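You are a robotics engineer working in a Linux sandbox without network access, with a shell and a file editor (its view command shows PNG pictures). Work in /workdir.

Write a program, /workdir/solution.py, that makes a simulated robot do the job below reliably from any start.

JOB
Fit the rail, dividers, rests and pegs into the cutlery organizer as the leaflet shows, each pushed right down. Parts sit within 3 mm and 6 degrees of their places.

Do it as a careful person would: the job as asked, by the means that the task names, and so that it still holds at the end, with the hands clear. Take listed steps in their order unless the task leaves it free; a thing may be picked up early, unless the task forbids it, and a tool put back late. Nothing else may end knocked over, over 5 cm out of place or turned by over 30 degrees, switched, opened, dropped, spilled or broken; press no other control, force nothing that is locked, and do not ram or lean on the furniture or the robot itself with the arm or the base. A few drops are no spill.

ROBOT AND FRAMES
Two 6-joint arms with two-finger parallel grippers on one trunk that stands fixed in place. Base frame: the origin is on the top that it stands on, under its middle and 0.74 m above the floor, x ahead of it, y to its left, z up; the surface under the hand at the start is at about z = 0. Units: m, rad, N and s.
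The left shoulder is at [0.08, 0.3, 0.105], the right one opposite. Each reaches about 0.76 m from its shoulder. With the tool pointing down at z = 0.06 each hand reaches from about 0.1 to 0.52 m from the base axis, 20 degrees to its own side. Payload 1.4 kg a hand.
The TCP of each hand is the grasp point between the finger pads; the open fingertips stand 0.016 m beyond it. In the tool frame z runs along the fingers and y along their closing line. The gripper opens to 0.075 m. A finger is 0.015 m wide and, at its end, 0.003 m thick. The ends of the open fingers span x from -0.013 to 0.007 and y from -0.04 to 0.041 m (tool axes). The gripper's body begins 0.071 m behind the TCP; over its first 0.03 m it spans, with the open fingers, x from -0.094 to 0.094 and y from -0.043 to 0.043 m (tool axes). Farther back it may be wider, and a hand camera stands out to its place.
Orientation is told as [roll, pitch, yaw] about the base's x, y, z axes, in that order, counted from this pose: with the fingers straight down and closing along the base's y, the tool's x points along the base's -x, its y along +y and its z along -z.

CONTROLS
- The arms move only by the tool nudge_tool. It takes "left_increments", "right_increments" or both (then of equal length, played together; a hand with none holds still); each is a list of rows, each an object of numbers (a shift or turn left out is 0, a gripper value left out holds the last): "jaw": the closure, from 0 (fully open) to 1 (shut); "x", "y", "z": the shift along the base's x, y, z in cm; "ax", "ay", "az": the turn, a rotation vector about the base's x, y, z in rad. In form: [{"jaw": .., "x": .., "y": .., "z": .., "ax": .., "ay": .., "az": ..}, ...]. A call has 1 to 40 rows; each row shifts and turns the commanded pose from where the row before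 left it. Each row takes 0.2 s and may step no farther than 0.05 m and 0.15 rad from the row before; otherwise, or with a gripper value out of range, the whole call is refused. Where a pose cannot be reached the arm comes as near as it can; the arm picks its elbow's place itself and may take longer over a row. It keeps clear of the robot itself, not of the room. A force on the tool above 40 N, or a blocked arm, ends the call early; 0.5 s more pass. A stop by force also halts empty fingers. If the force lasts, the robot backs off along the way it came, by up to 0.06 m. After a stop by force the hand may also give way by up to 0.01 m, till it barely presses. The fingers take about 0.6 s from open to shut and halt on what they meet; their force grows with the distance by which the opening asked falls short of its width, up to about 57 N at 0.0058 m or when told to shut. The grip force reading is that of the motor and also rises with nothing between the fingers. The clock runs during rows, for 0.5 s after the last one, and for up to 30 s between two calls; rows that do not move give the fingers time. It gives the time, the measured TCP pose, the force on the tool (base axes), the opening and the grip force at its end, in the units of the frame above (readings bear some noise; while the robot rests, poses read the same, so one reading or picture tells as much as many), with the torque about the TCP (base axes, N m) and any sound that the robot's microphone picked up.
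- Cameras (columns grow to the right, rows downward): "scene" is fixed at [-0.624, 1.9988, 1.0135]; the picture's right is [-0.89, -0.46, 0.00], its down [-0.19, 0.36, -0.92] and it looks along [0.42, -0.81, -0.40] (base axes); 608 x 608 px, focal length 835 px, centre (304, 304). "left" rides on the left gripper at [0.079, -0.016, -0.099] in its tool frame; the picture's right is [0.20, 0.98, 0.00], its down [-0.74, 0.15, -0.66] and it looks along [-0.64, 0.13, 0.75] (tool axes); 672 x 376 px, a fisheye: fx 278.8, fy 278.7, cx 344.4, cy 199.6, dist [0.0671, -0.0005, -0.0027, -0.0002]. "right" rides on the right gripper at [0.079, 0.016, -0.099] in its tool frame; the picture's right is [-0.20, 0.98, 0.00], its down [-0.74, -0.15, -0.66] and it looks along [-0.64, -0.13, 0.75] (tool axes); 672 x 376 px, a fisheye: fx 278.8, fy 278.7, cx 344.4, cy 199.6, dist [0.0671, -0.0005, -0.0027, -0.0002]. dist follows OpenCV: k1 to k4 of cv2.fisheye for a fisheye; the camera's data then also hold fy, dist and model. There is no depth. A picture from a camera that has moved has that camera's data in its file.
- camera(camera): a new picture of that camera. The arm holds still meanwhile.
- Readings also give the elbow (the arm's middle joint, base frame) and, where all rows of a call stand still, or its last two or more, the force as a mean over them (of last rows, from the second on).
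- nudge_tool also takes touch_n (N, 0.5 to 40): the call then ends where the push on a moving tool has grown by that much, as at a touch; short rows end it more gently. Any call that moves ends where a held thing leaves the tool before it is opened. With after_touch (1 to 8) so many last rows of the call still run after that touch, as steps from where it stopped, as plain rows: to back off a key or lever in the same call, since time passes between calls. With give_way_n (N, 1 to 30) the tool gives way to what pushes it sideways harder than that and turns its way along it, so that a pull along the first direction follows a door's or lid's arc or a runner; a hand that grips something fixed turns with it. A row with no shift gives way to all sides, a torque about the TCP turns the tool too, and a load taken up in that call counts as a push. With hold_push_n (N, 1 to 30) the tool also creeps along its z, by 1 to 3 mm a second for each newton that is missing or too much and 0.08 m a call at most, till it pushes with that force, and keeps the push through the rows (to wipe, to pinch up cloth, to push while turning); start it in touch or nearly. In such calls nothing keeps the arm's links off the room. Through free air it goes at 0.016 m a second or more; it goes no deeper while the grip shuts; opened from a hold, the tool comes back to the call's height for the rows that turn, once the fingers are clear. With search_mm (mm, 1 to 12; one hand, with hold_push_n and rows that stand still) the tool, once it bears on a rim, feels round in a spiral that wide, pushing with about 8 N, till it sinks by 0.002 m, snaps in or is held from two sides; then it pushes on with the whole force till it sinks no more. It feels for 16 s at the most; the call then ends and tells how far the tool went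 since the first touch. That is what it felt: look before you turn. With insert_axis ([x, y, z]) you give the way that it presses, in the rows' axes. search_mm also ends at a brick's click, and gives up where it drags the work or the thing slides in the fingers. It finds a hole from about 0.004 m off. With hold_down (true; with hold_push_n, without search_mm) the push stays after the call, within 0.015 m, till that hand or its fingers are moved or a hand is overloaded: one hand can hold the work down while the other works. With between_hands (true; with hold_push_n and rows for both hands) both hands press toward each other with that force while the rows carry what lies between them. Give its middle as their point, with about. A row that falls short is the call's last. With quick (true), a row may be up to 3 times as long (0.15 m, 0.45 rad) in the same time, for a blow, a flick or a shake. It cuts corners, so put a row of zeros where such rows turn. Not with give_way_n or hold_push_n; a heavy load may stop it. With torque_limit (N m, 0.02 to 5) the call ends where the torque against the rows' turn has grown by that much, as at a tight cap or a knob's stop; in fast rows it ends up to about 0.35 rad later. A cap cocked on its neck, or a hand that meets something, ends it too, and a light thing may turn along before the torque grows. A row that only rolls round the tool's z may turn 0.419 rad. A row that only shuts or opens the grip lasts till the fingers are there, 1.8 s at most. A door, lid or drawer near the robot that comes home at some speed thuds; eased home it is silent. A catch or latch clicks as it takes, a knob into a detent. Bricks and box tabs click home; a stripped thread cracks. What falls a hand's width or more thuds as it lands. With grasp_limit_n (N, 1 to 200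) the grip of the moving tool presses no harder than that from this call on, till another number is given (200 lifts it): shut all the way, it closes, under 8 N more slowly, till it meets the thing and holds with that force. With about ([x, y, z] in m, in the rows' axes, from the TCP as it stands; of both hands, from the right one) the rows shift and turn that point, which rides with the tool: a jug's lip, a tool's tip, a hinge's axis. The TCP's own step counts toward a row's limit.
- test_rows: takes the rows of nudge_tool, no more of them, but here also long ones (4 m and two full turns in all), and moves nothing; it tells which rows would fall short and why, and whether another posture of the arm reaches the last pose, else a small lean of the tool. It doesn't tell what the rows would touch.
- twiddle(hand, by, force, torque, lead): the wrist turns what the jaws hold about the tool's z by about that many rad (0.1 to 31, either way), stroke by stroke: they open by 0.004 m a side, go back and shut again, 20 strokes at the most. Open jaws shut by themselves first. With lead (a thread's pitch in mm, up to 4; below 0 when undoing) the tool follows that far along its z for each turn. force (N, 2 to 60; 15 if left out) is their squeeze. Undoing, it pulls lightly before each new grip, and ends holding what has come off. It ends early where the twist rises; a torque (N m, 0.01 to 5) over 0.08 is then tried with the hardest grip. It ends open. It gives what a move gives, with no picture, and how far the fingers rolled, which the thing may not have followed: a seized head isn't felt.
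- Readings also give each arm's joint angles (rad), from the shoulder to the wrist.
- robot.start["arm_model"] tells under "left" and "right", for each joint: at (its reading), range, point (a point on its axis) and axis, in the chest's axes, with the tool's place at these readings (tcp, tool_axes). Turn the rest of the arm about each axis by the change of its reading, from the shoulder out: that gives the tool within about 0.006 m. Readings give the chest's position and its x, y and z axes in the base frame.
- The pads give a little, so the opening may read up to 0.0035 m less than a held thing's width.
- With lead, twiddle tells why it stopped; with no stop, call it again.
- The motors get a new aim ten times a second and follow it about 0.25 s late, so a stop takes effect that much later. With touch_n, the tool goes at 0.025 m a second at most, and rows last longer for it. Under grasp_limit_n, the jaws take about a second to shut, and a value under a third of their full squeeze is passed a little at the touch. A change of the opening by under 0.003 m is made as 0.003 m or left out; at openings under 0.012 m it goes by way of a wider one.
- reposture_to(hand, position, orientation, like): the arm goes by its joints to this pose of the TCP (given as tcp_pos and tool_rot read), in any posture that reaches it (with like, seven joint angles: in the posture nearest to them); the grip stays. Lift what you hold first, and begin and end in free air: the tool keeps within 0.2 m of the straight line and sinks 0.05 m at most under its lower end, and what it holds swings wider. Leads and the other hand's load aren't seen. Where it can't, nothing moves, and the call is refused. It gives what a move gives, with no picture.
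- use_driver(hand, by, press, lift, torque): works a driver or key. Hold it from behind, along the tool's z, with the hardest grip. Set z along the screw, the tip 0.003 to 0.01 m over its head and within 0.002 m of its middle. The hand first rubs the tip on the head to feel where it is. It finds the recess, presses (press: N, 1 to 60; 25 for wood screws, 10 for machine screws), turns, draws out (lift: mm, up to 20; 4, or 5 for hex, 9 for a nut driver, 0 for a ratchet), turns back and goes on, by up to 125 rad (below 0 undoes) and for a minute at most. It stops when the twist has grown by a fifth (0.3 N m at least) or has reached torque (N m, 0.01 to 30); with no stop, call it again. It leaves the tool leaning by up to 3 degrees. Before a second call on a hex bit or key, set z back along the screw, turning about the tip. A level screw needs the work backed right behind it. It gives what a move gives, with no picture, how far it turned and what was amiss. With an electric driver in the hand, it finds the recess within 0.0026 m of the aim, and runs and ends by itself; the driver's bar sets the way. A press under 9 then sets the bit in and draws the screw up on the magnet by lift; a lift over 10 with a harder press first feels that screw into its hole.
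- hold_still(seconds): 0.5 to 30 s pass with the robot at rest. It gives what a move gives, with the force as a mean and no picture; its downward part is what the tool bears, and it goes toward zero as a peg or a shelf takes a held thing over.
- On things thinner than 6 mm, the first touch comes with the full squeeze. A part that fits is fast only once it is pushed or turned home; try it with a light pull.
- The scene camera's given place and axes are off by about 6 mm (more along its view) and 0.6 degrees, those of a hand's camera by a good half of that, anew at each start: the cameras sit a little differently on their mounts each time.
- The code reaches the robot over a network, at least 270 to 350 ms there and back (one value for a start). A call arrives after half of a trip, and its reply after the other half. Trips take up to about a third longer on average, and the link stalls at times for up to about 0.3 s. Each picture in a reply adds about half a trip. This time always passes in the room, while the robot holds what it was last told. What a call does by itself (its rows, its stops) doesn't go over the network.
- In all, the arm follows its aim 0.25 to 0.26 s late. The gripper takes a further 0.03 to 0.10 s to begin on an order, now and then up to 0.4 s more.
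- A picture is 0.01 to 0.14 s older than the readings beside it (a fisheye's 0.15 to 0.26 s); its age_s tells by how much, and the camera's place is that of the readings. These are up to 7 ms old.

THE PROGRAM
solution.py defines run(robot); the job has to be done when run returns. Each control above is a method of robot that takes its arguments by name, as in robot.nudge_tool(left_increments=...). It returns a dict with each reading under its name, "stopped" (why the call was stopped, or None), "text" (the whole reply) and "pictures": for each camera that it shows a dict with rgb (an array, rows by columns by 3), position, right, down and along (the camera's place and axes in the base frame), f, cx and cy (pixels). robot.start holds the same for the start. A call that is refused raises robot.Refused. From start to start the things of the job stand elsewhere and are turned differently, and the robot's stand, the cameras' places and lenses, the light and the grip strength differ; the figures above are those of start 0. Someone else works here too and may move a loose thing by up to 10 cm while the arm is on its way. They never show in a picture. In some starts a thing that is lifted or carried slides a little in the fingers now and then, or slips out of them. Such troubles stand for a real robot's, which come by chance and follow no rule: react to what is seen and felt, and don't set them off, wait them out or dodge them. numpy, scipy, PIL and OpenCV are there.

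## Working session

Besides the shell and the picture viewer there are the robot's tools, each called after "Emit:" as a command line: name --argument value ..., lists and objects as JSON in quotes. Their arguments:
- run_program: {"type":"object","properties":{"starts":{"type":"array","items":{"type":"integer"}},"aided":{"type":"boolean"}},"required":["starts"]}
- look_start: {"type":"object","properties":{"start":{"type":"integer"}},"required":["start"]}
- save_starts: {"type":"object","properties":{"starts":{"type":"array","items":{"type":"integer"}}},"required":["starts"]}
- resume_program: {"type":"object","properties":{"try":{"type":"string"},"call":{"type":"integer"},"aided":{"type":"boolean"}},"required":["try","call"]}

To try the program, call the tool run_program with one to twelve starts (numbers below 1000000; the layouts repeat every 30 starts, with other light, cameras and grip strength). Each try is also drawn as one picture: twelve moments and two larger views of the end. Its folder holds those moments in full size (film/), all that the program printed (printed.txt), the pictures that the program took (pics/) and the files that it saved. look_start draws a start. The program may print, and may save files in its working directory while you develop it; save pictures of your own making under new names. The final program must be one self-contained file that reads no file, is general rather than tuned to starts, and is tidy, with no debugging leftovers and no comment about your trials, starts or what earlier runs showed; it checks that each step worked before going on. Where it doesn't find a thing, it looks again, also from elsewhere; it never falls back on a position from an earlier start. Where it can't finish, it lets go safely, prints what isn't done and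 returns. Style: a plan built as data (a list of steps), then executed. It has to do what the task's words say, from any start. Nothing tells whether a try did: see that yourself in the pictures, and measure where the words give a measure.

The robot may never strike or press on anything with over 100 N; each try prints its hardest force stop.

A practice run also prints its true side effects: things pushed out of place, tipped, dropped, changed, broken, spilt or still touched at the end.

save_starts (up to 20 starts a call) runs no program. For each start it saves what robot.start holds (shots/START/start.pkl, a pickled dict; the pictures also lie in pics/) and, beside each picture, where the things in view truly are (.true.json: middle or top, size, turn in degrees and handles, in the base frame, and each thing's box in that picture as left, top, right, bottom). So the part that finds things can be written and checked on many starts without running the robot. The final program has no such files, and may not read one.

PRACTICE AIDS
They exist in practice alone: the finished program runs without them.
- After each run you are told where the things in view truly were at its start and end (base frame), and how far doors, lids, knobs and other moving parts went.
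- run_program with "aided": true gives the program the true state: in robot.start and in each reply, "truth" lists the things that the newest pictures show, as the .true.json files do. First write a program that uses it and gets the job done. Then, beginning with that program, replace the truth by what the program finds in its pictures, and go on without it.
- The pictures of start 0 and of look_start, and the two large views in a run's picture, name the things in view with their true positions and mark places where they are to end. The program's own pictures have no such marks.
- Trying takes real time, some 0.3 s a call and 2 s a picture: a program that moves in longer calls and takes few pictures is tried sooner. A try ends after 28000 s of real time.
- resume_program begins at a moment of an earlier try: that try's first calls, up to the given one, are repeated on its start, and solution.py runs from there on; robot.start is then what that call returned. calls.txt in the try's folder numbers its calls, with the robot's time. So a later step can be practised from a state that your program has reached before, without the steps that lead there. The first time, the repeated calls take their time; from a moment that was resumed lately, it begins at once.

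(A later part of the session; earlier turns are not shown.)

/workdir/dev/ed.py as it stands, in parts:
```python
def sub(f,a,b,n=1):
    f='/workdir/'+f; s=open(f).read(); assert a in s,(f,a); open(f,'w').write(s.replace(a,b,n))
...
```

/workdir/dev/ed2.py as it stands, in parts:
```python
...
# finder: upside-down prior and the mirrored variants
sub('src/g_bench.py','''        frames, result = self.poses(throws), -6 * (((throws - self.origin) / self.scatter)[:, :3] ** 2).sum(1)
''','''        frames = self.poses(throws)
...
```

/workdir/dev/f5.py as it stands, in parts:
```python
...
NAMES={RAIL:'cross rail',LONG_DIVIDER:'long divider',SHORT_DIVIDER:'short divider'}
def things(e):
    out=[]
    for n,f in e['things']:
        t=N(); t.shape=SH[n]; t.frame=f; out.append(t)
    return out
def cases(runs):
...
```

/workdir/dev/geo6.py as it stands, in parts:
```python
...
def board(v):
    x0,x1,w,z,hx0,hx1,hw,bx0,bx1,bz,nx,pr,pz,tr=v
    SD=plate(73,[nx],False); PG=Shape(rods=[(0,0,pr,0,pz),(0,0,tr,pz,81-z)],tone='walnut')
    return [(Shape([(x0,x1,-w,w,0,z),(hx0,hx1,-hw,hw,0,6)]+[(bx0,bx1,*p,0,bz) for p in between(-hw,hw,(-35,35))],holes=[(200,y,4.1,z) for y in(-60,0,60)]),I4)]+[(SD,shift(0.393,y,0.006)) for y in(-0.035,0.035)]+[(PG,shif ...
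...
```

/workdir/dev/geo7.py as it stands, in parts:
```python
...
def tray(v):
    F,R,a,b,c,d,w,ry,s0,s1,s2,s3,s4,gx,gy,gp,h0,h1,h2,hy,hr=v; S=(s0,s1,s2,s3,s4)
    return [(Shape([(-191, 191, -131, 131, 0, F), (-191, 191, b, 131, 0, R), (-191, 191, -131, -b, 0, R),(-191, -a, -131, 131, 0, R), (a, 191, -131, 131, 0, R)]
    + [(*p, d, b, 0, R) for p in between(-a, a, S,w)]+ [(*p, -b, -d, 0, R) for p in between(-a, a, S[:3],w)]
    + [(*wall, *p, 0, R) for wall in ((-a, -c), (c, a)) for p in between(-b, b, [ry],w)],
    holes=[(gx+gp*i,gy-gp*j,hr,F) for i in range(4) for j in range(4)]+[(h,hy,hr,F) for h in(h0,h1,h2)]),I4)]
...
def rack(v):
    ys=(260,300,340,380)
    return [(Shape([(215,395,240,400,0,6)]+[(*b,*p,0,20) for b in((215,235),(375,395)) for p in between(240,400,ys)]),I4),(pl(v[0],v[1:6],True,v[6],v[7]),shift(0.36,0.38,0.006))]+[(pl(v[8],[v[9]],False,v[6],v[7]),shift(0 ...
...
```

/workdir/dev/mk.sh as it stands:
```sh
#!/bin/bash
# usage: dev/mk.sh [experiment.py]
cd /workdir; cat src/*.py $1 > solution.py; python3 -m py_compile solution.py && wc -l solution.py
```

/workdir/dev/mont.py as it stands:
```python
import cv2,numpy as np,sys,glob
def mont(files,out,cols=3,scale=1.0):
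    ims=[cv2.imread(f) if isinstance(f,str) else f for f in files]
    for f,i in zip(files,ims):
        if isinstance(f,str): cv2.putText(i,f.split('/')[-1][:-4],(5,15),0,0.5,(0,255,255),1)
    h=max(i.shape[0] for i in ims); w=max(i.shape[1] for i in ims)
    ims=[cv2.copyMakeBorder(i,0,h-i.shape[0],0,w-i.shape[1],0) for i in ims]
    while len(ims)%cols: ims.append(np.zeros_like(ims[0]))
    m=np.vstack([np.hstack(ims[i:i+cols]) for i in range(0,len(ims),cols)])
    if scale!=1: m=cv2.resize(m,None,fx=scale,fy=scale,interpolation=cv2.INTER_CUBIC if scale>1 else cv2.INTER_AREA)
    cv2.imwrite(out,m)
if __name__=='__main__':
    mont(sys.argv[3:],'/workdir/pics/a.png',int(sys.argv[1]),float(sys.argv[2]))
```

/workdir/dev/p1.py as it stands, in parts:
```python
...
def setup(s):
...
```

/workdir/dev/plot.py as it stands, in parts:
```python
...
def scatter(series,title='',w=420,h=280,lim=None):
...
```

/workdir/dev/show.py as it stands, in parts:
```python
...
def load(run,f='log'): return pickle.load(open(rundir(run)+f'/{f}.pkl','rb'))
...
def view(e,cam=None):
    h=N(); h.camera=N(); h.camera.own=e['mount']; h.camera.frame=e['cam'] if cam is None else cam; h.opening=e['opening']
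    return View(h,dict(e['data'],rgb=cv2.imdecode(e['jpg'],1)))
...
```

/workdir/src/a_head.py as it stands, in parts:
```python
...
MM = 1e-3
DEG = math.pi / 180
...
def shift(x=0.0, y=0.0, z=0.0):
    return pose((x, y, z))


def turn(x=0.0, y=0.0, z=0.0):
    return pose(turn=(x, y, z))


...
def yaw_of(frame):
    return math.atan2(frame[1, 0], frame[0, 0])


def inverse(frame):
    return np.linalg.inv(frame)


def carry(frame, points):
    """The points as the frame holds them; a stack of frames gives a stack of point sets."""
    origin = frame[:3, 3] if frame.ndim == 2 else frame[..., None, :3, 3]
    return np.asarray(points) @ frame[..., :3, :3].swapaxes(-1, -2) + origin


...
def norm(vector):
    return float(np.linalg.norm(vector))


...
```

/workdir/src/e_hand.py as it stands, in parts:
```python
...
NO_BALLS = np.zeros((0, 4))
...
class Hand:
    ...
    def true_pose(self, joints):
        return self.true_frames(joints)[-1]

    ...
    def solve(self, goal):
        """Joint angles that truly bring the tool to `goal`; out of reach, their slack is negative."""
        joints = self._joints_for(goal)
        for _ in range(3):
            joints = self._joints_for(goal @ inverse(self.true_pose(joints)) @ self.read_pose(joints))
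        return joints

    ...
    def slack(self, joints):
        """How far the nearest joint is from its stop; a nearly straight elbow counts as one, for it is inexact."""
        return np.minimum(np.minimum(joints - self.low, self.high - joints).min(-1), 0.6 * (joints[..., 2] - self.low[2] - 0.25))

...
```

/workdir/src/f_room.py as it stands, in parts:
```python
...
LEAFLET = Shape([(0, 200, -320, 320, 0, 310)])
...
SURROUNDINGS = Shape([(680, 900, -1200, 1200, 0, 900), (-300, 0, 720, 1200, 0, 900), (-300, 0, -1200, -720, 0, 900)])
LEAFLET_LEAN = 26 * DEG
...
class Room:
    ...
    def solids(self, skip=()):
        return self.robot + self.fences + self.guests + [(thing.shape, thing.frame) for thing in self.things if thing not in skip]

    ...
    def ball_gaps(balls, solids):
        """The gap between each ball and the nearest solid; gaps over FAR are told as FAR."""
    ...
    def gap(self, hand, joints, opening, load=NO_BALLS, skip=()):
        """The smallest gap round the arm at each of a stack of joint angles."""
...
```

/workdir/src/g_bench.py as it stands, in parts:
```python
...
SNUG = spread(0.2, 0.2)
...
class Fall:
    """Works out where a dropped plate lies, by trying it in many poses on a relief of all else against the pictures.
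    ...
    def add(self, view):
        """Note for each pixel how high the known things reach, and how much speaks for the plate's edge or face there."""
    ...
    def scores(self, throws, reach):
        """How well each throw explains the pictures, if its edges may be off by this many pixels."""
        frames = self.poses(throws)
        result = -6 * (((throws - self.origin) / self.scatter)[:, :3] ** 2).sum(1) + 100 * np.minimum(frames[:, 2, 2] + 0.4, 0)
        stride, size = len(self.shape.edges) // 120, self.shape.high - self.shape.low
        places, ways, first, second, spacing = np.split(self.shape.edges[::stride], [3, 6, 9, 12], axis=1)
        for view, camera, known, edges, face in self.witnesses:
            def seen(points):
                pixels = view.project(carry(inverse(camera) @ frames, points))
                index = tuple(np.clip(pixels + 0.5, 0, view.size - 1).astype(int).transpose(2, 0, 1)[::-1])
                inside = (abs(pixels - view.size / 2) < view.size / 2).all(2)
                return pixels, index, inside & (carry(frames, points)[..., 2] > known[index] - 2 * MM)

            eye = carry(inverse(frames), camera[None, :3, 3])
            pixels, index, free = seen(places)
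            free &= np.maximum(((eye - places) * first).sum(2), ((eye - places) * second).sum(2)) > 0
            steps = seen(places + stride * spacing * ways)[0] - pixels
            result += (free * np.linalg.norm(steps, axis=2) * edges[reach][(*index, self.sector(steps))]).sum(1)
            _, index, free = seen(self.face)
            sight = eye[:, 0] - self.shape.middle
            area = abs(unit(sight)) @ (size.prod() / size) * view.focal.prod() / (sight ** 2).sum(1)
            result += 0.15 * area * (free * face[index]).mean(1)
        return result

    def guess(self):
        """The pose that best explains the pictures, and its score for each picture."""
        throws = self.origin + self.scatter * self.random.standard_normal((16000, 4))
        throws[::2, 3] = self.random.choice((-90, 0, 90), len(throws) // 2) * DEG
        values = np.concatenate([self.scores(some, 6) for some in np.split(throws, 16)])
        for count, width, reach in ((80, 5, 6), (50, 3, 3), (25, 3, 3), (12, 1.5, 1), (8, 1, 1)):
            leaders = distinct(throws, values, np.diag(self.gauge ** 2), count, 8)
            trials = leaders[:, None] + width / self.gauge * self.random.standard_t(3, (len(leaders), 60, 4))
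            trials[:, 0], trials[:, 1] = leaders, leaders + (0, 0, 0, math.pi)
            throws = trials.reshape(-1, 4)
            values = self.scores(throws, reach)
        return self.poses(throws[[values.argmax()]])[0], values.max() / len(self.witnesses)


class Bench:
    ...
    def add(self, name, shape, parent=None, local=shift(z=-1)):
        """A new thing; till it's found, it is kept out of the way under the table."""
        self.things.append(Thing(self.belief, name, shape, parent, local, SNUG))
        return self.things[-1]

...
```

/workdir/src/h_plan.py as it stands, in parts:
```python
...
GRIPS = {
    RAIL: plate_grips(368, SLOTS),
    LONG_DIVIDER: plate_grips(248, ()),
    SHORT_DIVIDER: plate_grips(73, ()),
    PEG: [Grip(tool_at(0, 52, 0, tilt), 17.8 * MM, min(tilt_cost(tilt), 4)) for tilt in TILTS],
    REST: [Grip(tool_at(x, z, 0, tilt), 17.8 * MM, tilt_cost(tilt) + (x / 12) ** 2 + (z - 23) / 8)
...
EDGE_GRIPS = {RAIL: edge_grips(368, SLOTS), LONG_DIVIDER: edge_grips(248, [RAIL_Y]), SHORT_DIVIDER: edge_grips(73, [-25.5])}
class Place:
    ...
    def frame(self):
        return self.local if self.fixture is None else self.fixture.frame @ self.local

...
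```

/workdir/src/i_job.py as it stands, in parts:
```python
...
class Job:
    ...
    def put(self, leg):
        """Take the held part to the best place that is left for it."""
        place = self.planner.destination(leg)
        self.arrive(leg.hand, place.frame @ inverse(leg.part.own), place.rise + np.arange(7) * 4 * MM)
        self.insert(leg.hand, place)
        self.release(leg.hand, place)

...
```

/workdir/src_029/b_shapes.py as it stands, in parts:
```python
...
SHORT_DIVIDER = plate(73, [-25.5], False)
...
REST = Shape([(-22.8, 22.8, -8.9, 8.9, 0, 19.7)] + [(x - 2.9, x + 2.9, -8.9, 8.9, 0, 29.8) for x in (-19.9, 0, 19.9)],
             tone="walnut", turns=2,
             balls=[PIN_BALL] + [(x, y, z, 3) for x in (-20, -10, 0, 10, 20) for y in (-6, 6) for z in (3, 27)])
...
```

```bash
cd /workdir/dev && cat f5.py lib.py show.py; grep -n "p98\]\|p99\]\|p10[0-2]\]" ../runs/032_start15/trace.txt | head -5; python3 - <<'EOF'
import pickle,numpy as np
F=pickle.load(open('/workdir/runs/032_start15/falls.pkl','rb'))
for f in F[5:7]: print(f['first'],f['end'],np.degrees(np.arctan2(f['last'][1,0],f['last'][0,0])),f['last'][:3,3])
EOF
```

```text
from show import *
NAMES={RAIL:'cross rail',LONG_DIVIDER:'long divider',SHORT_DIVIDER:'short divider'}
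def things(e):
    out=[]
    for n,f in e['things']:
        t=N(); t.shape=SH[n]; t.frame=f; out.append(t)
    return out
def cases(runs):
    for run in runs:
        L=load(run)
        for k,F in enumerate(load(run,'falls')):
            E=L[F['first']:F['end']]; T=things(E[0]); p=T[F['part']]; p.frame=F['last']; O=[t for t in T if t is not p]
            # the true one: of that name, and away from the known others
            C=[u for e in E for u in e['truth'] if u['name']==NAMES[p.shape]]
            known=[carry(t.frame,t.shape.middle) for t in O if t.shape is p.shape]
            C=[u for u in C if all(norm(u['centre']-m)>0.015 for m in known)]
            true=min(C,key=lambda u:norm((u['centre']-p.frame[:3,3])[:2])) if C else None
            if true:
                fx=[(carry(t.frame,t.shape.middle)[:2],u['centre'][:2]) for t in T[:1] for e in E for u in e['truth'] if u['name']=='cutlery organizer']
                fx+=[(carry(t.frame,t.shape.middle)[:2],min((u['centre'][:2] for u in e['truth'] if u['name']=='dish peg'),key=lambda c:norm(c-t.frame[:2,3]))) for t in T if t.shape is PEG for e in E if sum(u['name']=='dish peg' for u in e['truth'])==6]
                if fx: a,b=min(fx,key=lambda ab:norm(ab[0]-true['centre'][:2])); true=dict(true,centre=np.array(true['centre'])+(*(a-b),0))
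            front=max(carry(t.frame,t.shape.corners)[:,0].max() for t in T[:3])+0.015; p.leaflet=shift(front,T[0].frame[1,3])@turn(y=LEAFLET_LEAN)
            yield '%s#%d'%(run,k),E,p,O,true
if __name__=='__main__':
    for name,E,p,O,true in cases(sys.argv[1:]):
        F=Fall(p,O,np.random.default_rng(0)); out=''
        for e in E[:3]:
            F.add(view(e)); G=F.guesses(); out+=' %4.0f'%(norm(carry(G[0],p.shape.middle)-true['centre'])*1000 if true else -1)
        print(name,NAMES[p.shape][:5],out,'| true',true and (true['centre'],true['yaw'],true['tilt'],true['foot_top_z']),'off %.0f'%(norm((true['centre']-p.frame[:3,3])[:2])*1000) if true else '',flush=True)
import sys,glob,pickle,json,time,os
import numpy as np,cv2
np.set_printoptions(precision=3,suppress=True,linewidth=170)
for _f in sorted(glob.glob('/workdir/src/*.py')): exec(compile(open(_f).read(),_f,'exec'))
sys.path.insert(0,'/workdir/dev')
from mont import mont
def loadpic(f):
    j=json.load(open(f[:-4]+'.json')); j['rgb']=cv2.imread(f)[...,::-1]; return Picture(j)
def overlay(pic,items,k=1.5,gamma=0.75,crop=None,label=None):
    im=(255*(pic.rgb[...,::-1]/255.)**gamma).astype(np.uint8); im=np.ascontiguousarray(im)
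    cs,_=cv2.findContours(pic.blind,cv2.RETR_LIST,cv2.CHAIN_APPROX_NONE); cv2.drawContours(im,cs,-1,(160,80,0),1)
    im=cv2.resize(im,None,fx=k,fy=k,interpolation=cv2.INTER_CUBIC)
    for it in items:
        shape,frame,col=it[:3]; up=it[3] if len(it)>3 else frame[:3,2]; scr=it[4] if len(it)>4 else ()
        c=Contour(pic,shape if isinstance(shape,list) else [(shape,np.eye(4))],frame,up,scr,700)
        for (u,v),sg in zip((pic.project(carry(frame,c.places))+0.5)*k-0.5,c.signed):
            cv2.circle(im,(int(round(u)),int(round(v))),1 if k>=2 else 0,col,-1)
            if k<2: im[int(round(v)):int(round(v))+2,int(round(u))]=col
    if crop: x0,y0,x1,y1=[int(v*k) for v in crop]; im=im[y0:y1,x0:x1].copy()
    if label: cv2.putText(im,label,(5,15),0,0.5,(0,255,255),1)
    return im
def ortho(pic,frame,org,ex,ey,xr,yr,res=0.4,grid=10,gamma=0.75):
    """rectify on a plane of the object frame (mm)"""
    xs=np.arange(xr[0],xr[1],res); ys=np.arange(yr[1],yr[0],-res)
    X,Y=np.meshgrid(xs,ys); P=(np.array(org)+X[...,None]*np.array(ex)+Y[...,None]*np.array(ey))*MM
    m=pic.project(carry(frame,P)).astype(np.float32)
    im=cv2.remap(np.ascontiguousarray((255*(pic.rgb[...,::-1]/255.)**gamma).astype(np.uint8)),m[...,0],m[...,1],cv2.INTER_CUBIC)
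    for x in np.arange(np.ceil(xr[0]/grid),xr[1]/grid)*grid:
        u=int(round((x-xr[0])/res))
        if round(x/grid)%2==0: cv2.putText(im,'%d'%round(x),(u-12,12),0,0.35,(0,255,255))
        for y in np.arange(np.ceil(yr[0]/grid),yr[1]/grid)*grid:
            cv2.circle(im,(u,int(round((yr[1]-y)/res))),1,(0,0,255),-1)
    for y in np.arange(np.ceil(yr[0]/grid),yr[1]/grid)*grid:
        if round(y/grid)%2==0: cv2.putText(im,'%d'%round(y),(0,int(round((yr[1]-y)/res))+4),0,0.35,(0,255,255))
    return im

I4=np.eye(4)
def tune(build,v0,views,sig=3.0,reaches=(5,4,3,2.5,2,1.5,1.5),names=None,start=None):
    """build(v)->model; views: list of [pic, frame, doubt, up, screens]; refines v and the frames"""
    from scipy.spatial import cKDTree
    v=np.array(v0,float); n=len(v); G=[w[1].copy() for w in views]
    for w,f in zip(views,start or []): w[1]=f
    for reach in reaches:
        M=build(v); Ms=[build(v+1e-3*np.eye(n)[k]) for k in range(n)]
        A=np.diag(np.ones(n)/np.array(sig)**2); b=-A@(v-v0); keep=[]; sup=[]
        for w,g in zip(views,G):
            pic,fr,D,up,scr=w[:5]
            c=Contour(pic,M,fr,up,scr,900)
            if len(c.places)<12: keep.append(None); continue
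            px,nr,mo=c.at(fr); off,cl=pic.find_edges(px,nr,c.signed,c.layer,reach)
            Jp=np.einsum('ni,nij->nj',nr,mo); Jv=np.zeros((len(px),n))
            for k,m in enumerate(Ms):
                pl=np.vstack([carry(l,sh.outline(inverse(fr@l)[:3,3],inverse(fr@l)[:3,:3]@up)[0]) for sh,l in m])
                d,i=cKDTree(pl).query(c.places); Jv[:,k]=np.where(d<1e-5,((pic.project(carry(fr,pl[i]))-px)*nr).sum(1)/1e-3,0)
            W=cl/(1+(off/(0.45*reach))**2)**2/(0.25*reach)**2*0.3; Pi=np.linalg.inv(D)
            App=Jp.T@(Jp*W[:,None])+Pi; Apv=Jp.T@(Jv*W[:,None]); bp=Jp.T@(W*off)-Pi@twist(fr@inverse(g))
            K=np.linalg.solve(App,Apv); A+=Jv.T@(Jv*W[:,None])-Apv.T@K; b+=Jv.T@(W*off)-K.T@bp; keep.append((np.linalg.solve(App,bp),K))
            sup.append(np.mean(np.minimum(2*cl,1)*np.exp(-0.5*(off/0.6)**2)))
        dv=np.linalg.solve(A,b); v+=dv
        for w,k in zip(views,keep):
            if k is not None: w[1]=untwist(k[0]-k[1]@dv)@w[1]
    sd=np.sqrt(np.diag(np.linalg.inv(A)))
    print('support',np.round(np.percentile(sup,[0,10,50,100]),2)); print(' '.join('%s=%.2f(%.2f)'%(names[i] if names else i,v[i],sd[i]) for i in range(n)))
    return v
from lib import *
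SH={'organizer':TRAY,'rack':RACK,'board':BOARD,'rail':RAIL,'long divider':LONG_DIVIDER,'short divider':SHORT_DIVIDER,'peg':PEG,'rest':REST}
def rundir(run): return '/workdir/runs/%s_start%s'%tuple(run.split('_'))
def load(run,f='log'): return pickle.load(open(rundir(run)+f'/{f}.pkl','rb'))
def pic(e):
    d=dict(e['data'],rgb=cv2.imdecode(e['jpg'],1)); p=Picture(d); p.cover_gripper(e['mount'],e['opening']); return p
class N: pass
def view(e,cam=None):
    h=N(); h.camera=N(); h.camera.own=e['mount']; h.camera.frame=e['cam'] if cam is None else cam; h.opening=e['opening']
    return View(h,dict(e['data'],rgb=cv2.imdecode(e['jpg'],1)))
def draw(L,i,k=1.3,crop=None,lines=True):
    e=L[i]; p=pic(e); C=inverse(e['cam'])
    al=[(SH[n],C@f) for n,f in e['things'] if f[2,3]>-0.5]
    return overlay(p,[(s,f,(0,255,0) if j<3 else(0,0,255),C[:3,2],al[:j]+al[j+1:]) for j,(s,f) in enumerate(al)] if lines else [],k=k,crop=crop,label=str(i))
def model_of(f):
    T=f['things']; k=f['thing']; return [(SH[T[k][0]],I4)]+[(SH[n],inverse(T[k][1])@g) for (n,g),p in zip(T,f['parents']) if p==k]
def screens_of(f):
    T=f['things']; k=f['thing']; C=inverse(f['cam']); return [(SH[n],C@g) for j,((n,g),p) in enumerate(zip(T,f['parents'])) if j!=k and p!=k]
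def backing(e,f,k=1.0,crop=None,label=''):
    p=pic(e); C=inverse(f['cam']); c=Contour(p,model_of(f),f['frame'],C[:3,2],screens_of(f),900)
    im=overlay(p,[],k=k)
    if len(c.places)>=12:
        px,nr,_=c.at(f['frame']); off,cl=p.find_edges(px,nr,c.signed,c.layer,1.2); s=np.minimum(2*cl,1)*np.exp(-0.5*(off/0.6)**2)
        for (u,v),q,sg in zip((px+0.5)*k-0.5,s,c.signed): cv2.circle(im,(int(round(u)),int(round(v))),1,(0,255,0) if q>0.5 else (0,0,255) if sg else (255,0,255),-1)
    if crop: x0,y0,x1,y1=[int(v*k) for v in crop]; im=im[y0:y1,x0:x1].copy()
    cv2.putText(im,'%s %.2f n%d'%(label,f['support'],f['count']),(5,15),0,0.5,(0,255,255),1); return im
if __name__=='__main__':
    L=load(sys.argv[1]); print(len(L))
    k=float(sys.argv[2]); crop=eval(os.environ.get('CROP','None'))
    one=lambda i: backing(L[int(i.split(':')[0])],L[int(i.split(':')[0])]['fits'][int(i.split(':')[1])],k,crop,i) if ':' in i else draw(L,int(i.rstrip('r')),k,crop,not i.endswith('r'))
    mont([one(i) for i in sys.argv[3:]],'/workdir/pics/a.png',int(os.environ.get('COLS',2)))
334:[372 t1150 p98]    fit organizer 0.88 n900 c2 [ 0.4 -1.9  1.3 -0.1 -0.2 -0.2]  
335:[372 t1150 p98]    fit board 0.72 n900 c4 [ 0.1 -0.4  0.6 -0.1  0.1  0. ]  
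336:[375 t1163 p99]    fit organizer 0.82 n900 c1 [-0.5  0.4 -1.3  0.2  0.1  0. ]  
337:[375 t1163 p99]    fit board 0.63 n900 c2 [-0.3 -0.1  0.6 -0.1  0.  -0. ]  
338:[377 t1170 p100]    fit organizer 0.79 n900 c3 [-0.4 -1.   0.2 -0.2  0.2  0. ]  
98 103 40.07165892611813 [0.27880884 0.04007576 0.10770915]
103 107 -6.242159748388018 [0.27099721 0.10854065 0.00315337]
```

```bash
cd /workdir/dev && python3 show.py 032_15 1.15 98r 100r 101r 102 
```

```text
358
```

View /workdir/pics/a.png

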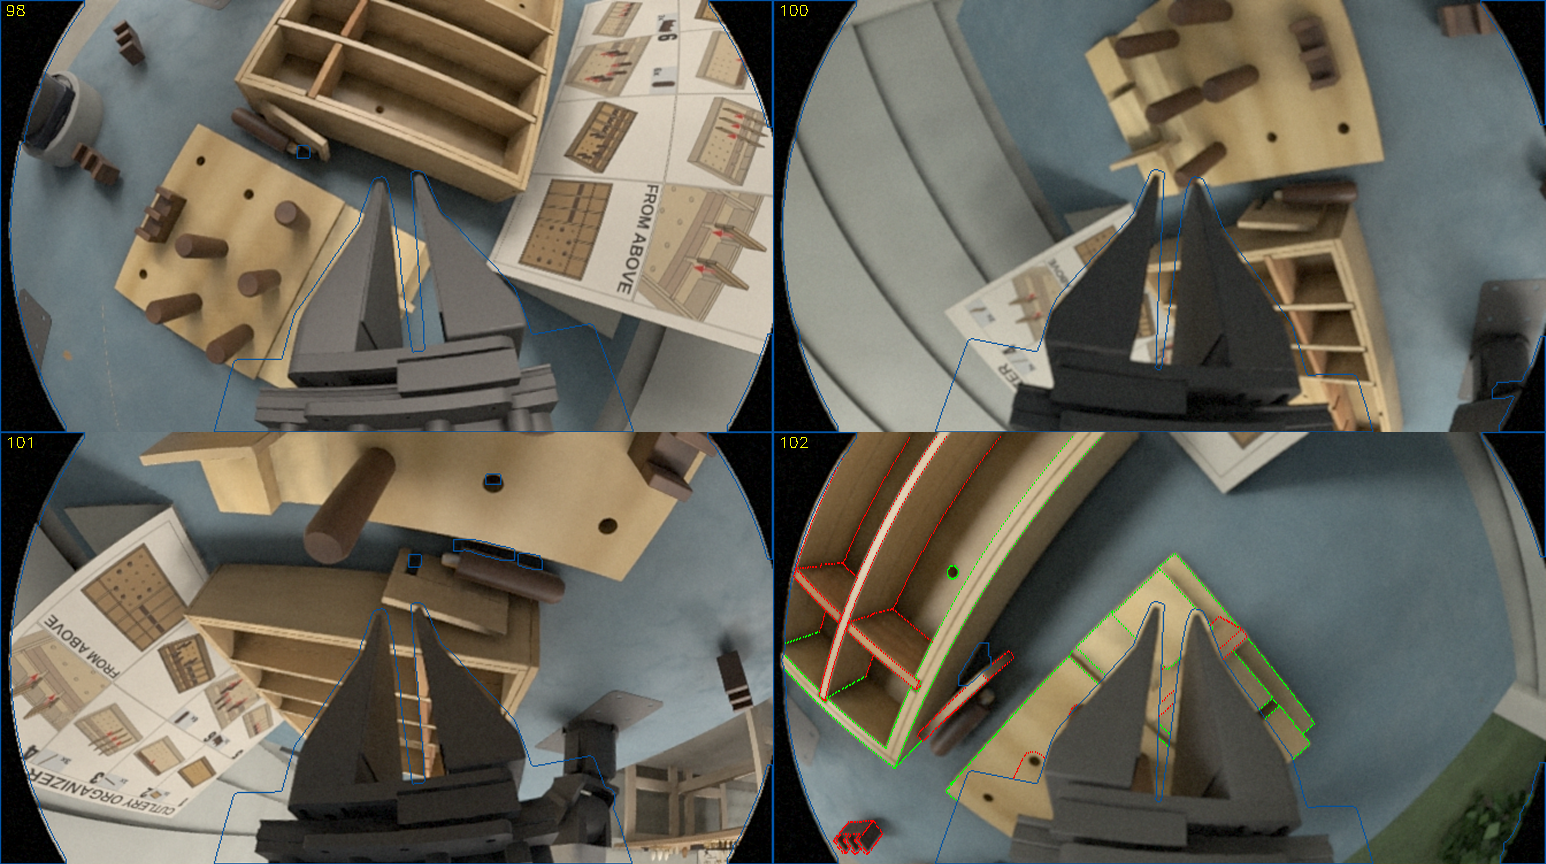

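```bash
cd /workdir/dev && cat > f9.py <<'EOF'
from f5 import *
seen={}
for name,E,p,O,true in cases(sys.argv[1:]):
    if not true: continue
    key=(name.split('#')[0],tuple(np.round(true['centre'],1))); seen[key]=seen.get(key,0)+1
    if seen[key]>1 or p.shape is not SHORT_DIVIDER: continue
    F=Fall(p,O,p.leaflet,np.random.default_rng(0))
    for e in E: F.add(view(e))
    g,sc=F.guess(); d=norm(carry(g,p.shape.middle)-true['centre'])*1000
    print(name,NAMES[p.shape][:5],'%4.0f'%d,'' if d<12 else 'BAD','tilt %.0f/%.0f'%(math.acos(g[2,2])/DEG,true['tilt']),'yaw %.0f/%.0f held %.0f'%(yaw_of(g)/DEG,true['yaw'],yaw_of(p.frame)/DEG),'views',len(E),'per view %.0f'%sc,flush=True)
EOF
R=$(cd ../runs; for d in 030_* 031_* 032_*; do [ -f $d/falls.pkl ] && echo $d | sed 's/start//'; done); echo $R > /tmp/R; python3 f9.py $R
cat > /tmp/e3.py <<'EOF'
from ed import *
sub('src/g_bench.py','''        result = -6 * (((throws - self.origin) / self.scatter)[:, :3] ** 2).sum(1) + 100 * np.minimum(frames[:, 2, 2] + 0.4, 0)
''','''        away = np.column_stack([(throws - self.origin)[:, :2], 2 * np.sin((throws - self.origin)[:, 2] / 2)])
        result = -6 * ((away / self.scatter[:3]) ** 2).sum(1) + 100 * np.minimum(frames[:, 2, 2] + 0.4, 0)
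''')
sub('src/g_bench.py','''            trials[:, 0], trials[:, 1] = leaders, leaders + (0, 0, 0, math.pi)
''','''            for k, (spun, flipped) in enumerate(itertools.product((0, 1), repeat=2)):
                trials[:, k] = leaders * (1, 1, 1, 1 - 2 * spun) + (0, 0, spun * math.pi, flipped * math.pi)
''')
EOF
PYTHONPATH=. python3 /tmp/e3.py; echo; python3 f9.py $R
```

```text
030_13#2 short    3  tilt 3/0 yaw -15/-15 held 1 views 2 per view 277
030_13#3 short    3  tilt 95/90 yaw -0/1 held 0 views 2 per view 156
030_14#1 short    2  tilt 93/90 yaw -5/-5 held -2 views 3 per view 95
030_14#2 short   18 BAD tilt 16/0 yaw 3/0 held -1 views 2 per view 45
030_3#0 short    3  tilt 0/0 yaw -1/1 held -0 views 3 per view 132
030_3#1 short    4  tilt 4/0 yaw -1/0 held -1 views 3 per view 37
030_5#2 short   15 BAD tilt 8/0 yaw -1/0 held 0 views 3 per view 84
030_6#1 short    7  tilt 138/20 yaw -3/12 held -1 views 6 per view 17
030_6#2 short    1  tilt 90/90 yaw 20/-159 held -0 views 2 per view 153
030_7#1 short    2  tilt 63/56 yaw -8/-9 held 5 views 2 per view 429
030_7#2 short    1  tilt 90/91 yaw -2/-4 held 6 views 2 per view 340
030_8#1 short    3  tilt 2/0 yaw 1/0 held -1 views 3 per view 50
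030_8#2 short   28 BAD tilt 78/0 yaw 74/-9 held -8 views 6 per view 19
030_9#0 short    3  tilt 94/94 yaw 14/14 held -2 views 2 per view 170
030_9#1 short    2  tilt 37/36 yaw -1/0 held -4 views 4 per view 146
031_16#1 short    8  tilt 2/11 yaw -2/-2 held -0 views 4 per view 33
031_16#2 short    3  tilt 93/90 yaw -0/0 held 0 views 4 per view 149
031_18#1 short    4  tilt 91/90 yaw -7/-7 held 5 views 4 per view 68
031_18#2 short   12 BAD tilt 9/90 yaw 13/-16 held 3 views 7 per view 47
031_20#1 short    3  tilt 83/90 yaw 136/136 held -1 views 4 per view 148
031_21#1 short    1  tilt 0/0 yaw -5/-4 held -7 views 4 per view 360
031_21#2 short    1  tilt 2/0 yaw -0/-1 held -3 views 4 per view 100
031_28#2 short    3  tilt 96/90 yaw -33/-35 held 0 views 4 per view 164
032_10#2 short    3  tilt 27/30 yaw -0/0 held 0 views 4 per view 130
032_15#5 short   55 BAD tilt 2/0 yaw -3/173 held 40 views 5 per view 202
032_26#1 short    1  tilt 5/0 yaw -3/-1 held -0 views 4 per view 68

030_13#2 short    3  tilt 3/0 yaw -15/-15 held 1 views 2 per view 277
030_13#3 short    3  tilt 95/90 yaw -0/1 held 0 views 2 per view 156
030_14#1 short    2  tilt 93/90 yaw -4/-5 held -2 views 3 per view 98
030_14#2 short   18 BAD tilt 16/0 yaw 3/0 held -1 views 2 per view 45
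030_3#0 short    3  tilt 1/0 yaw -1/1 held -0 views 3 per view 133
030_3#1 short   15 BAD tilt 22/0 yaw -4/0 held -1 views 3 per view 32
030_5#2 short   15 BAD tilt 6/0 yaw 1/0 held 0 views 3 per view 92
030_6#1 short    7  tilt 42/20 yaw -4/12 held -1 views 6 per view 18
030_6#2 short    2  tilt 88/90 yaw -160/-159 held -0 views 2 per view 171
030_7#1 short    2  tilt 63/56 yaw -8/-9 held 5 views 2 per view 429
030_7#2 short    2  tilt 91/91 yaw -2/-4 held 6 views 2 per view 341
030_8#1 short    4  tilt 1/0 yaw 1/0 held -1 views 3 per view 54
030_8#2 short   28 BAD tilt 79/0 yaw 72/-9 held -8 views 6 per view 20
030_9#0 short    3  tilt 94/94 yaw 14/14 held -2 views 2 per view 170
030_9#1 short    2  tilt 37/36 yaw -1/0 held -4 views 4 per view 145
031_16#1 short    7  tilt 0/11 yaw -2/-2 held -0 views 4 per view 38
031_16#2 short    3  tilt 93/90 yaw -0/0 held 0 views 4 per view 149
031_18#1 short    3  tilt 90/90 yaw -5/-7 held 5 views 4 per view 60
031_18#2 short   12 BAD tilt 8/90 yaw 12/-16 held 3 views 7 per view 50
031_20#1 short    3  tilt 83/90 yaw 137/136 held -1 views 4 per view 160
031_21#1 short    1  tilt 0/0 yaw -5/-4 held -7 views 4 per view 360
031_21#2 short    1  tilt 1/0 yaw 0/-1 held -3 views 4 per view 104
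031_28#2 short    3  tilt 94/90 yaw -36/-35 held 0 views 4 per view 163
032_10#2 short    3  tilt 29/30 yaw -1/0 held 0 views 4 per view 138
032_15#5 short   55 BAD tilt 2/0 yaw 177/173 held 40 views 5 per view 204
032_26#1 short    2  tilt 0/0 yaw -0/-1 held -0 views 4 per view 69
```

```bash
cd /workdir/dev && cat > p3.py <<'EOF'
from f5 import *
import p1
def state(run,i,s=0):
    L=load(run); e=L[i]; job,T=p1.setup(s); b=job.bench
    del b.things[15:]
    for n,f in e['things'][15:]: b.add('rest',REST)
    for t,(n,f) in zip(b.things,e['things']): t.put(None,f,SNUG)
    b.middle=(b.rack.frame[1,3]+b.board.frame[1,3])/2
    front = max(carry(f.frame, f.shape.corners)[:, 0].max() for f in (b.tray,b.rack,b.board)) + 0.015
    b.room.fences = [(SURROUNDINGS, shift(y=b.middle)),(LEAFLET, shift(front, b.tray.frame[1, 3]) @ turn(y=LEAFLET_LEAN))]
    return job
if __name__=='__main__':
  for run in sys.argv[1:]:
    F=load(run,'falls')[-2]; job=state(run,F['end']-1); b=job.bench; p=b.things[F['part']]; print(run,p.name,p.frame[:3,3],'tilt',math.acos(p.frame[2,2])/DEG)
    for h in b.hands:
        G=GRIPS[p.shape]+EDGE_GRIPS[p.shape]; T=np.array([p.frame@g.tool for g in G]); ok=(T[:,2,2]<-0.4)&(abs(T[:,2,1])<0.8)
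        J=h.solve(T); sl=np.minimum(h.slack(J),h.slack(h.solve(shift(z=0.04)@T))); ok2=ok&(sl>0.025)
        print(h.name,len(G),ok.sum(),ok2.sum(),'best slack %.2f'%sl[ok].max())
        if ok2.any():
          for play in (7,4):
            W=np.array([g.width for g in G])[ok2]+2*play*MM; gap=b.room.gap(h,J[ok2],W,skip=[p]); k=gap.argmax(); print('  play',play,'gap %.1f'%(gap[k]*1000),np.array(G,object)[ok2][k][0][:3,3])
            balls=h.balls(J[ok2][k],W[k],NO_BALLS)[0]
            for (sh,f),n in zip(b.room.solids([p]),['mast','b','b','sur','leaf']+[t.name for t in b.things if t is not p]):
                g=b.room.ball_gaps(balls,[(sh,f)])
                if g.min()<0.002: print('     ',n,'%.1f'%(g.min()*1000),carry(inverse(h.true_pose(J[ok2][k])),balls[g.argmin(),:3])*1000)
EOF
python3 p3.py 032_24 032_26 032_18
```

```text
032_24 long divider [0.31  0.539 0.002] tilt 25.170470060171013
left 250 210 102 best slack 0.82
  play 7 gap -1.7 [-0.102  0.     0.035]
      organizer -1.7 [  5.857 -11.714 -12.   ]
  play 4 gap -1.9 [-0.102  0.     0.035]
      organizer -1.9 [  5.714  -8.929 -20.   ]
right 250 210 0 best slack -0.30
032_26 short divider [ 0.316 -0.104  0.014] tilt 0.45968105205884546
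left 86 70 17 best slack 0.30
  play 7 gap -1.7 [0.    0.    0.035]
      peg -1.7 [ -9.833 -15.833 -12.247]
  play 4 gap -0.7 [-0.015  0.     0.035]
      peg -0.3 [  5.479 -23.249 -35.622]
      peg -0.7 [-25.235  -9.467 -10.602]
right 86 70 33 best slack 0.82
  play 7 gap -1.7 [0.007 0.    0.035]
      peg -1.7 [-11.665 -17.665 -20.494]
  play 4 gap -0.7 [-0.015  0.     0.035]
      peg -0.3 [  5.479 -23.249 -35.622]
      peg -0.7 [-25.235  -9.467 -10.602]
032_18 rail [0.503 0.169 0.003] tilt 89.18487072778814
left 222 20 14 best slack 0.35
  play 7 gap -4.0 [-0.045  0.014  0.022]
      leaf -4.0 [  5. -52. -64.]
      organizer -2.5 [  5.479  45.249 -35.622]
  play 4 gap -4.0 [-0.045  0.014  0.022]
      leaf -4.0 [  5. -49. -64.]
      organizer -2.5 [  5.479  42.249 -35.622]
right 222 20 0 best slack -0.30
```

```bash
cd /workdir && dev/mk.sh && python3 - <<'EOF'
import ast,re,collections
src=open('solution.py').read(); tree=ast.parse(src)
defs=set(); uses=collections.Counter()
for n in ast.walk(tree):
    if isinstance(n,(ast.FunctionDef,ast.ClassDef)): defs.add(n.name)
    elif isinstance(n,ast.Name):
        (defs.add(n.id) if isinstance(n.ctx,ast.Store) else uses.update([n.id]))
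    elif isinstance(n,ast.Attribute):
        (defs.add(n.attr) if isinstance(n.ctx,ast.Store) else uses.update([n.attr]))
print('unused',[d for d in defs if not uses[d]])
for f in ast.walk(tree):
    if isinstance(f,ast.FunctionDef):
        st={n.id for n in ast.walk(f) if isinstance(n,ast.Name) and isinstance(n.ctx,ast.Store)}|{a.arg for a in f.args.args}
        ld={n.id for n in ast.walk(f) if isinstance(n,ast.Name) and isinstance(n.ctx,ast.Load)}
        if st-ld-{'_','self'}: print(f.name,st-ld-{'_','self'})
L=src.split('\n'); print(collections.Counter(min(len(l)//10*10,150) for l in L if len(l)>=100))
print([l for l in L if re.search(r'start \d|trial run|earlier|debug|TODO|open\(',l)])
EOF
python3 -c "import pyflakes" ; python3 -c "import black"; python3 -c "import pycodestyle"
```

```text
2185 solution.py
unused ['wrap', 'run', 'given', '_']
outline {'eye', 'up'}
hides {'eye'}
distance {'limit'}
sights {'row'}
Counter({100: 151, 110: 93, 120: 52, 130: 23})
[]Traceback (most recent call last):
  File "<string>", line 1, in <module>
    import pyflakes
ModuleNotFoundError: No module named 'pyflakes'
Traceback (most recent call last):
  File "<string>", line 1, in <module>
    import black
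ModuleNotFoundError: No module named 'black'
Traceback (most recent call last):
  File "<string>", line 1, in <module>
    import pycodestyle
ModuleNotFoundError: No module named 'pycodestyle'
```

```bash
cd /workdir && grep -n "given" dev/trace.py | cut -c1-80; for f in src/*.py; do awk -v f=$(basename $f) 'length>120{print f":"NR": "$0}' $f; done
```

```text
22:    LOG.append(dict(hand=h.name,jpg=cv2.imencode('.png',v.rgb.astype(np.uint8
b_shapes.py:22:         self.corners, self.middle = np.array(list(itertools.product(*zip(self.low, self.high)))), (self.low + self.high) / 2
b_shapes.py:101:         places = np.concatenate([np.linspace(a, b, 20, endpoint=False) + (b - a) / 40 for a, b in zip(corners, corners[1:])])
b_shapes.py:136:     return Shape(boxes, tone=tone, balls=along([(3 - end, 0, 41, 3), (3 - end, 0, 3, 3), (end - 3, 0, 3, 3), (end - 3, 0, 41, 3)], 7))
b_shapes.py:156:              + [(*bar, *piece, 0, 20.8) for bar in ((-90, -70), (70, 90)) for piece in between(-80, 80, RACK_SLOTS, 9.5)])
c_vision.py:12: # Weights on log red, green, blue and 1: one tells cherry from its surroundings, three tell walnut from wood, table and cherry.
c_vision.py:50:         pieces = [(piece + (0, opening / 2, 0)) * (1, side, 1) for piece in (FINGER_TIP, FINGER_ROOT) for side in (-1, 1)]
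c_vision.py:78:             smooth = cv2.GaussianBlur(self.levels * known, (0, 0), blur) / (cv2.GaussianBlur(known, (0, 0), blur) + 1e-4)
c_vision.py:233:         offsets, clear = picture.find_edges(pixels + bias * rows[:, 6:] * normals, normals, contour.signed, contour.layer, reach)
c_vision.py:234:         away, step, width = np.append(twist(frame @ inverse(guess)), bias), np.zeros(7), np.hypot(0.3 * reach, 0.2 * per_mm)
e_hand.py:10: JOINT_PLACES = np.array([shift(), shift(0.02), shift(z=UPPER_ARM), shift(FOREARM[0], 0, FOREARM[1]), shift(z=-WRIST), shift()])
e_hand.py:61:         self.camera = Node(belief, self.tool, shift(0.0792, -0.0163 * self.side, -0.099) @ mount, spread(0.35, (2, 2, 4.5)))
e_hand.py:115:         ahead, aside = np.cos(heading) * rows[0] + np.sin(heading) * rows[1], np.cos(heading) * rows[1] - np.sin(heading) * rows[0]
e_hand.py:119:         bend = np.arccos(np.clip((out ** 2 + up ** 2 - UPPER_ARM ** 2 - forearm ** 2) / (2 * UPPER_ARM * forearm), -1, 1))
e_hand.py:137:         return np.minimum(np.minimum(joints - self.low, self.high - joints).min(-1), 0.6 * (joints[..., 2] - self.low[2] - 0.25))
e_hand.py:140:         """From 0 to 1, how likely the robot is to hold the hand back: near the arm's own foot, or swung in to the mast."""
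e_hand.py:152:                   (np.linspace(wrist, elbow, 6, axis=-2), ARM_RADIUS), (np.linspace(elbow, shoulder, 6, axis=-2), ARM_RADIUS))
e_hand.py:163:         """Axes in the held part's frame whose z is the way it tends to slide: between straight out and straight down."""
f_room.py:48:         self.guests = [(Cluster(np.vstack(hand.balls(joints, hand.opening + 10 * MM, NO_BALLS)) + (0, 0, 0, 2 * MM)), np.eye(4))]
f_room.py:55:         return self.robot + self.fences + self.guests + [(thing.shape, thing.frame) for thing in self.things if thing not in skip]
f_room.py:62:         low, high = (centres - radii[..., None]).reshape(-1, 3).min(0), (centres + radii[..., None]).reshape(-1, 3).max(0)
f_room.py:91:             sweep = np.linalg.norm(np.diff(carry(hand.true_pose(np.linspace(a, b, 5)), probes), axis=0), axis=2).sum(0).max()
f_room.py:107:                 jump = self.random.uniform(0.03, min(0.6, 0.1 + attempt / 300)) * (RAISE + 0.5 * self.random.standard_normal(6))
f_room.py:112:             partners = sorted(trees[1 - side], key=lambda branch: 0.05 * norm(branch[-1] - joints) - hand.true_pose(branch[-1])[2, 3])
f_room.py:130:         strides = np.minimum(1.5 * self.gap(hand, fine, opening, hand.load_balls(), [hand.load]), 0.01 + 0.6 * to_corner)
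g_bench.py:13: PLAY_IN_SEAT = {RAIL: spread((0.3, 0.02, 0.1), (0.8, 0.4, 0.05)), LONG_DIVIDER: spread((0.3, 0.02, 0.15), (0.5, 0.4, 0.05)),
g_bench.py:14:                 SHORT_DIVIDER: spread((0.3, 0.05, 0.5), (0.5, 0.4, 0.05)), REST: spread((0.1, 0.1, 2), (0.6, 0.6, 0.05)),
g_bench.py:77:         """The table from above, in three channels: whether wood stands this high, and the doubled angle of edges there."""
g_bench.py:83:         slope = (cv2.Sobel(shade, -1, 1, 0) + 1j * cv2.Sobel(shade, -1, 0, 1)) * cv2.remap(abs(wood), fine, None, cv2.INTER_NEAREST)
g_bench.py:87:         return cv2.merge([stands, *channels]) * (np.linalg.norm(TABLE - self.hand.camera.frame[:3, 3], axis=2) < 0.75)[..., None]
g_bench.py:107:         face = np.array(list(itertools.product(np.linspace(-0.92, 0.92, 24), [0], (0.14, 0.38, 0.62, 0.86)))) * part.shape.high
g_bench.py:133:             ground = self.height_at(x + stations * np.cos(yaw) - aside * np.sin(yaw), y + stations * np.sin(yaw) + aside * np.cos(yaw))
g_bench.py:142:         """Note for each pixel how high the known things reach, and how much speaks for the plate's edge or face there."""
g_bench.py:150:         printed = LEAFLET.hides(carry(back, camera[:3, 3] - rays.reshape(-1, 3) * camera[2, 3]), carry(back, camera[:3, 3]))
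g_bench.py:154:         contour = Contour(view, [(thing.shape, thing.frame) for thing in self.others], inverse(camera), camera[2, :3], (), 9000)
g_bench.py:214:     `leads` are patches that may be loose parts, `middle` is the table's middle along y, `leaflet` the pose of the room left for it.
g_bench.py:223:         self.tray, self.rack, self.board = (self.add(*kind) for kind in (("organizer", TRAY), ("rack", RACK), ("board", BOARD)))
g_bench.py:259:         fit.upset, fit.lead, fit.news = upset, lead, (jacobian, doubt, twist(fit.frame @ inverse(guess)), fit.information)
g_bench.py:312:             thing.put(fixture, inverse(fixture.frame) @ frame if fixture else frame, stirred(thing.shape, frame, tumbled, 30, 100))
g_bench.py:324:         """Measure how a held part lies: as thought, slid a little, or after all as it was gripped. False if none of these."""
g_bench.py:332:                 fit = self.fit(view, part, spread((0, degrees, 0), (across, 0, down), axes), axes @ shift(z=far * MM) @ inverse(axes))
g_bench.py:336:                 rivals.append(self.fit(view, part, spread((0, 1, 0), (0.7, 0, 0.7), axes), inverse(grip.tool @ part.own)))
g_bench.py:337:         return self.accept(part, max((fit for fit in rivals if fit.beats(still)), key=lambda fit: fit.merit, default=still), 0.45)
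g_bench.py:347:         self.choose(view, part, suppose, [turn(y=k * 12 * DEG) @ shift(z=5 * MM) @ inverse(grip.tool) for k in range(-6, 7)], 0.65)
g_bench.py:372:         """Take a picture from where a camera best shows the points from about this distance, along a line unlike these."""
g_bench.py:382:             promise -= abs(np.log(np.linalg.norm(toward, axis=1) / distance)) + 9 * (hand.slack(joints) < 0.06) + sameness
g_bench.py:384:             toll = 0.03 * np.linalg.norm(joints - hand.aim, axis=1) + 0.15 * (hand.load is not None) + hand.cramp(joints) + 0.6 * sameness
g_bench.py:411:         np.add.at(edges, tuple(np.rint(places[top, 1::-1] / CELL + half).astype(int).T), -(ways[top, 0] + 1j * ways[top, 1]) ** 2)
g_bench.py:427:             view = self.look(np.array([(0.3 + a, y + b, 0) for a in (-0.15, 0, 0.15) for b in (-0.2, 0, 0.2)]), 0.42, skip=self.things)
g_bench.py:467:             if attitude[2, 2] > 0.99 and any(norm((back @ sunk)[:2, 3] - hole[:2]) < 12 * MM for hole in fixture.shape.holes):
g_bench.py:500:             weights *= 1 - 0.995 * np.minimum(2.5 * self.sights(view, view.hand.camera.frame[None], unseen, 0.28, self.screens())[0], 1)
g_bench.py:517:             known = self.recognise(view, part, [guess for mask in close for guess in self.likely_poses(view, part.shape, mask)], 0.55)
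g_bench.py:530:             part.put(*((self.tray, local) if in_tray else (None, frame)), spread((5, 2, 2), (4, 2.5, 2.5), pose(part.shape.middle)))
h_plan.py:48:     return [Grip(shift(z=22 * MM) @ turn(x=face * DEG) @ tool_at(x, 14, math.pi * (x < 0), tilt), 44 * MM, (tilt / 0.2) ** 2)
h_plan.py:74: EDGE_GRIPS = {RAIL: edge_grips(368, SLOTS), LONG_DIVIDER: edge_grips(248, [RAIL_Y]), SHORT_DIVIDER: edge_grips(73, [-25.5])}
h_plan.py:122:         tools = np.array([place.frame for place in places])[:, None, None] @ part.shape.turns @ np.array([[grip.tool] for grip in grips])
h_plan.py:134:                 cost = (0.1 / slack[good]) ** 2 + (7 * MM / (np.maximum(gap, 0) + 2 * MM)) ** 2 + 3 * np.maximum(-gap, 0) / MM
h_plan.py:147:                 result[:, k, wanted[k]] = self.efforts(hand, part, places, list(itertools.compress(grips, wanted[k]))).min(2)
h_plan.py:155:             return gap > (8 if place.fixture else 18) * MM and (abs(balls[:, 1] - self.bench.middle) < TABLE_REACH).all()
h_plan.py:160:         spots = itertools.product((0.11, 0.16, 0.23, 0.3, 0.37), np.arange(-0.56, 0.57, 0.07), np.arange(0, 360, 45) * DEG)
h_plan.py:161:         return self.free(part, [Place(part.shape, None, flat(x, self.bench.middle + y, yaw) @ attitude) for x, y, yaw in spots])
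h_plan.py:168:             places += self.free(part, [Place(shape, self.bench.board, flat(x, y, yaw, z)) for x, y, _, z in BOARD.holes for yaw in yaws])
h_plan.py:170:             places += self.table_spots(part, min(ATTITUDES[shape], key=lambda attitude: norm(attitude[2, :3] - part.frame[2, :3])))
h_plan.py:181:         return np.array([2 * norm(place.frame[:2, 3] - part.frame[:2, 3]) + (place.fixture is None) for place in places])
h_plan.py:184:         """The first leg of the cheapest way to the seat with up to so many legs; its cost is infinite if there is none."""
h_plan.py:204:         return min((Leg(effort + grip.cost, part, hand, grip, places, np.array([0, LEG_COST]), HANDOVERS) for hand in self.room.hands
h_plan.py:205:                     for effort, grip in zip(self.efforts(hand, part, [places[ORIGIN]], grips).ravel(), grips)), key=cost_of)
h_plan.py:210:         *middles, yaws, rolls = self.bench.random.uniform((0.2, -0.15, 0.1, -math.pi, -0.4), (0.42, 0.15, 0.24, math.pi, 0.4), (3000, 5)).T
h_plan.py:223:             options.append((Leg(costs.min(), part, taker, grips[costs.argmin()], places, np.array([0, np.inf]), back), joints[k]))
i_job.py:206:         """Lower the part step by step from over a gate; if it meets something, gives its offsets and the ends that did."""
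i_job.py:291:         spare = [thing for thing in self.bench.things if thing.shape is step.shape and thing not in self.fitted.values()]
i_job.py:327:                 view = self.bench.look(np.array([carry(part.frame, part.shape.high * UP) for part in doubtful.values()]), 0.22,
```

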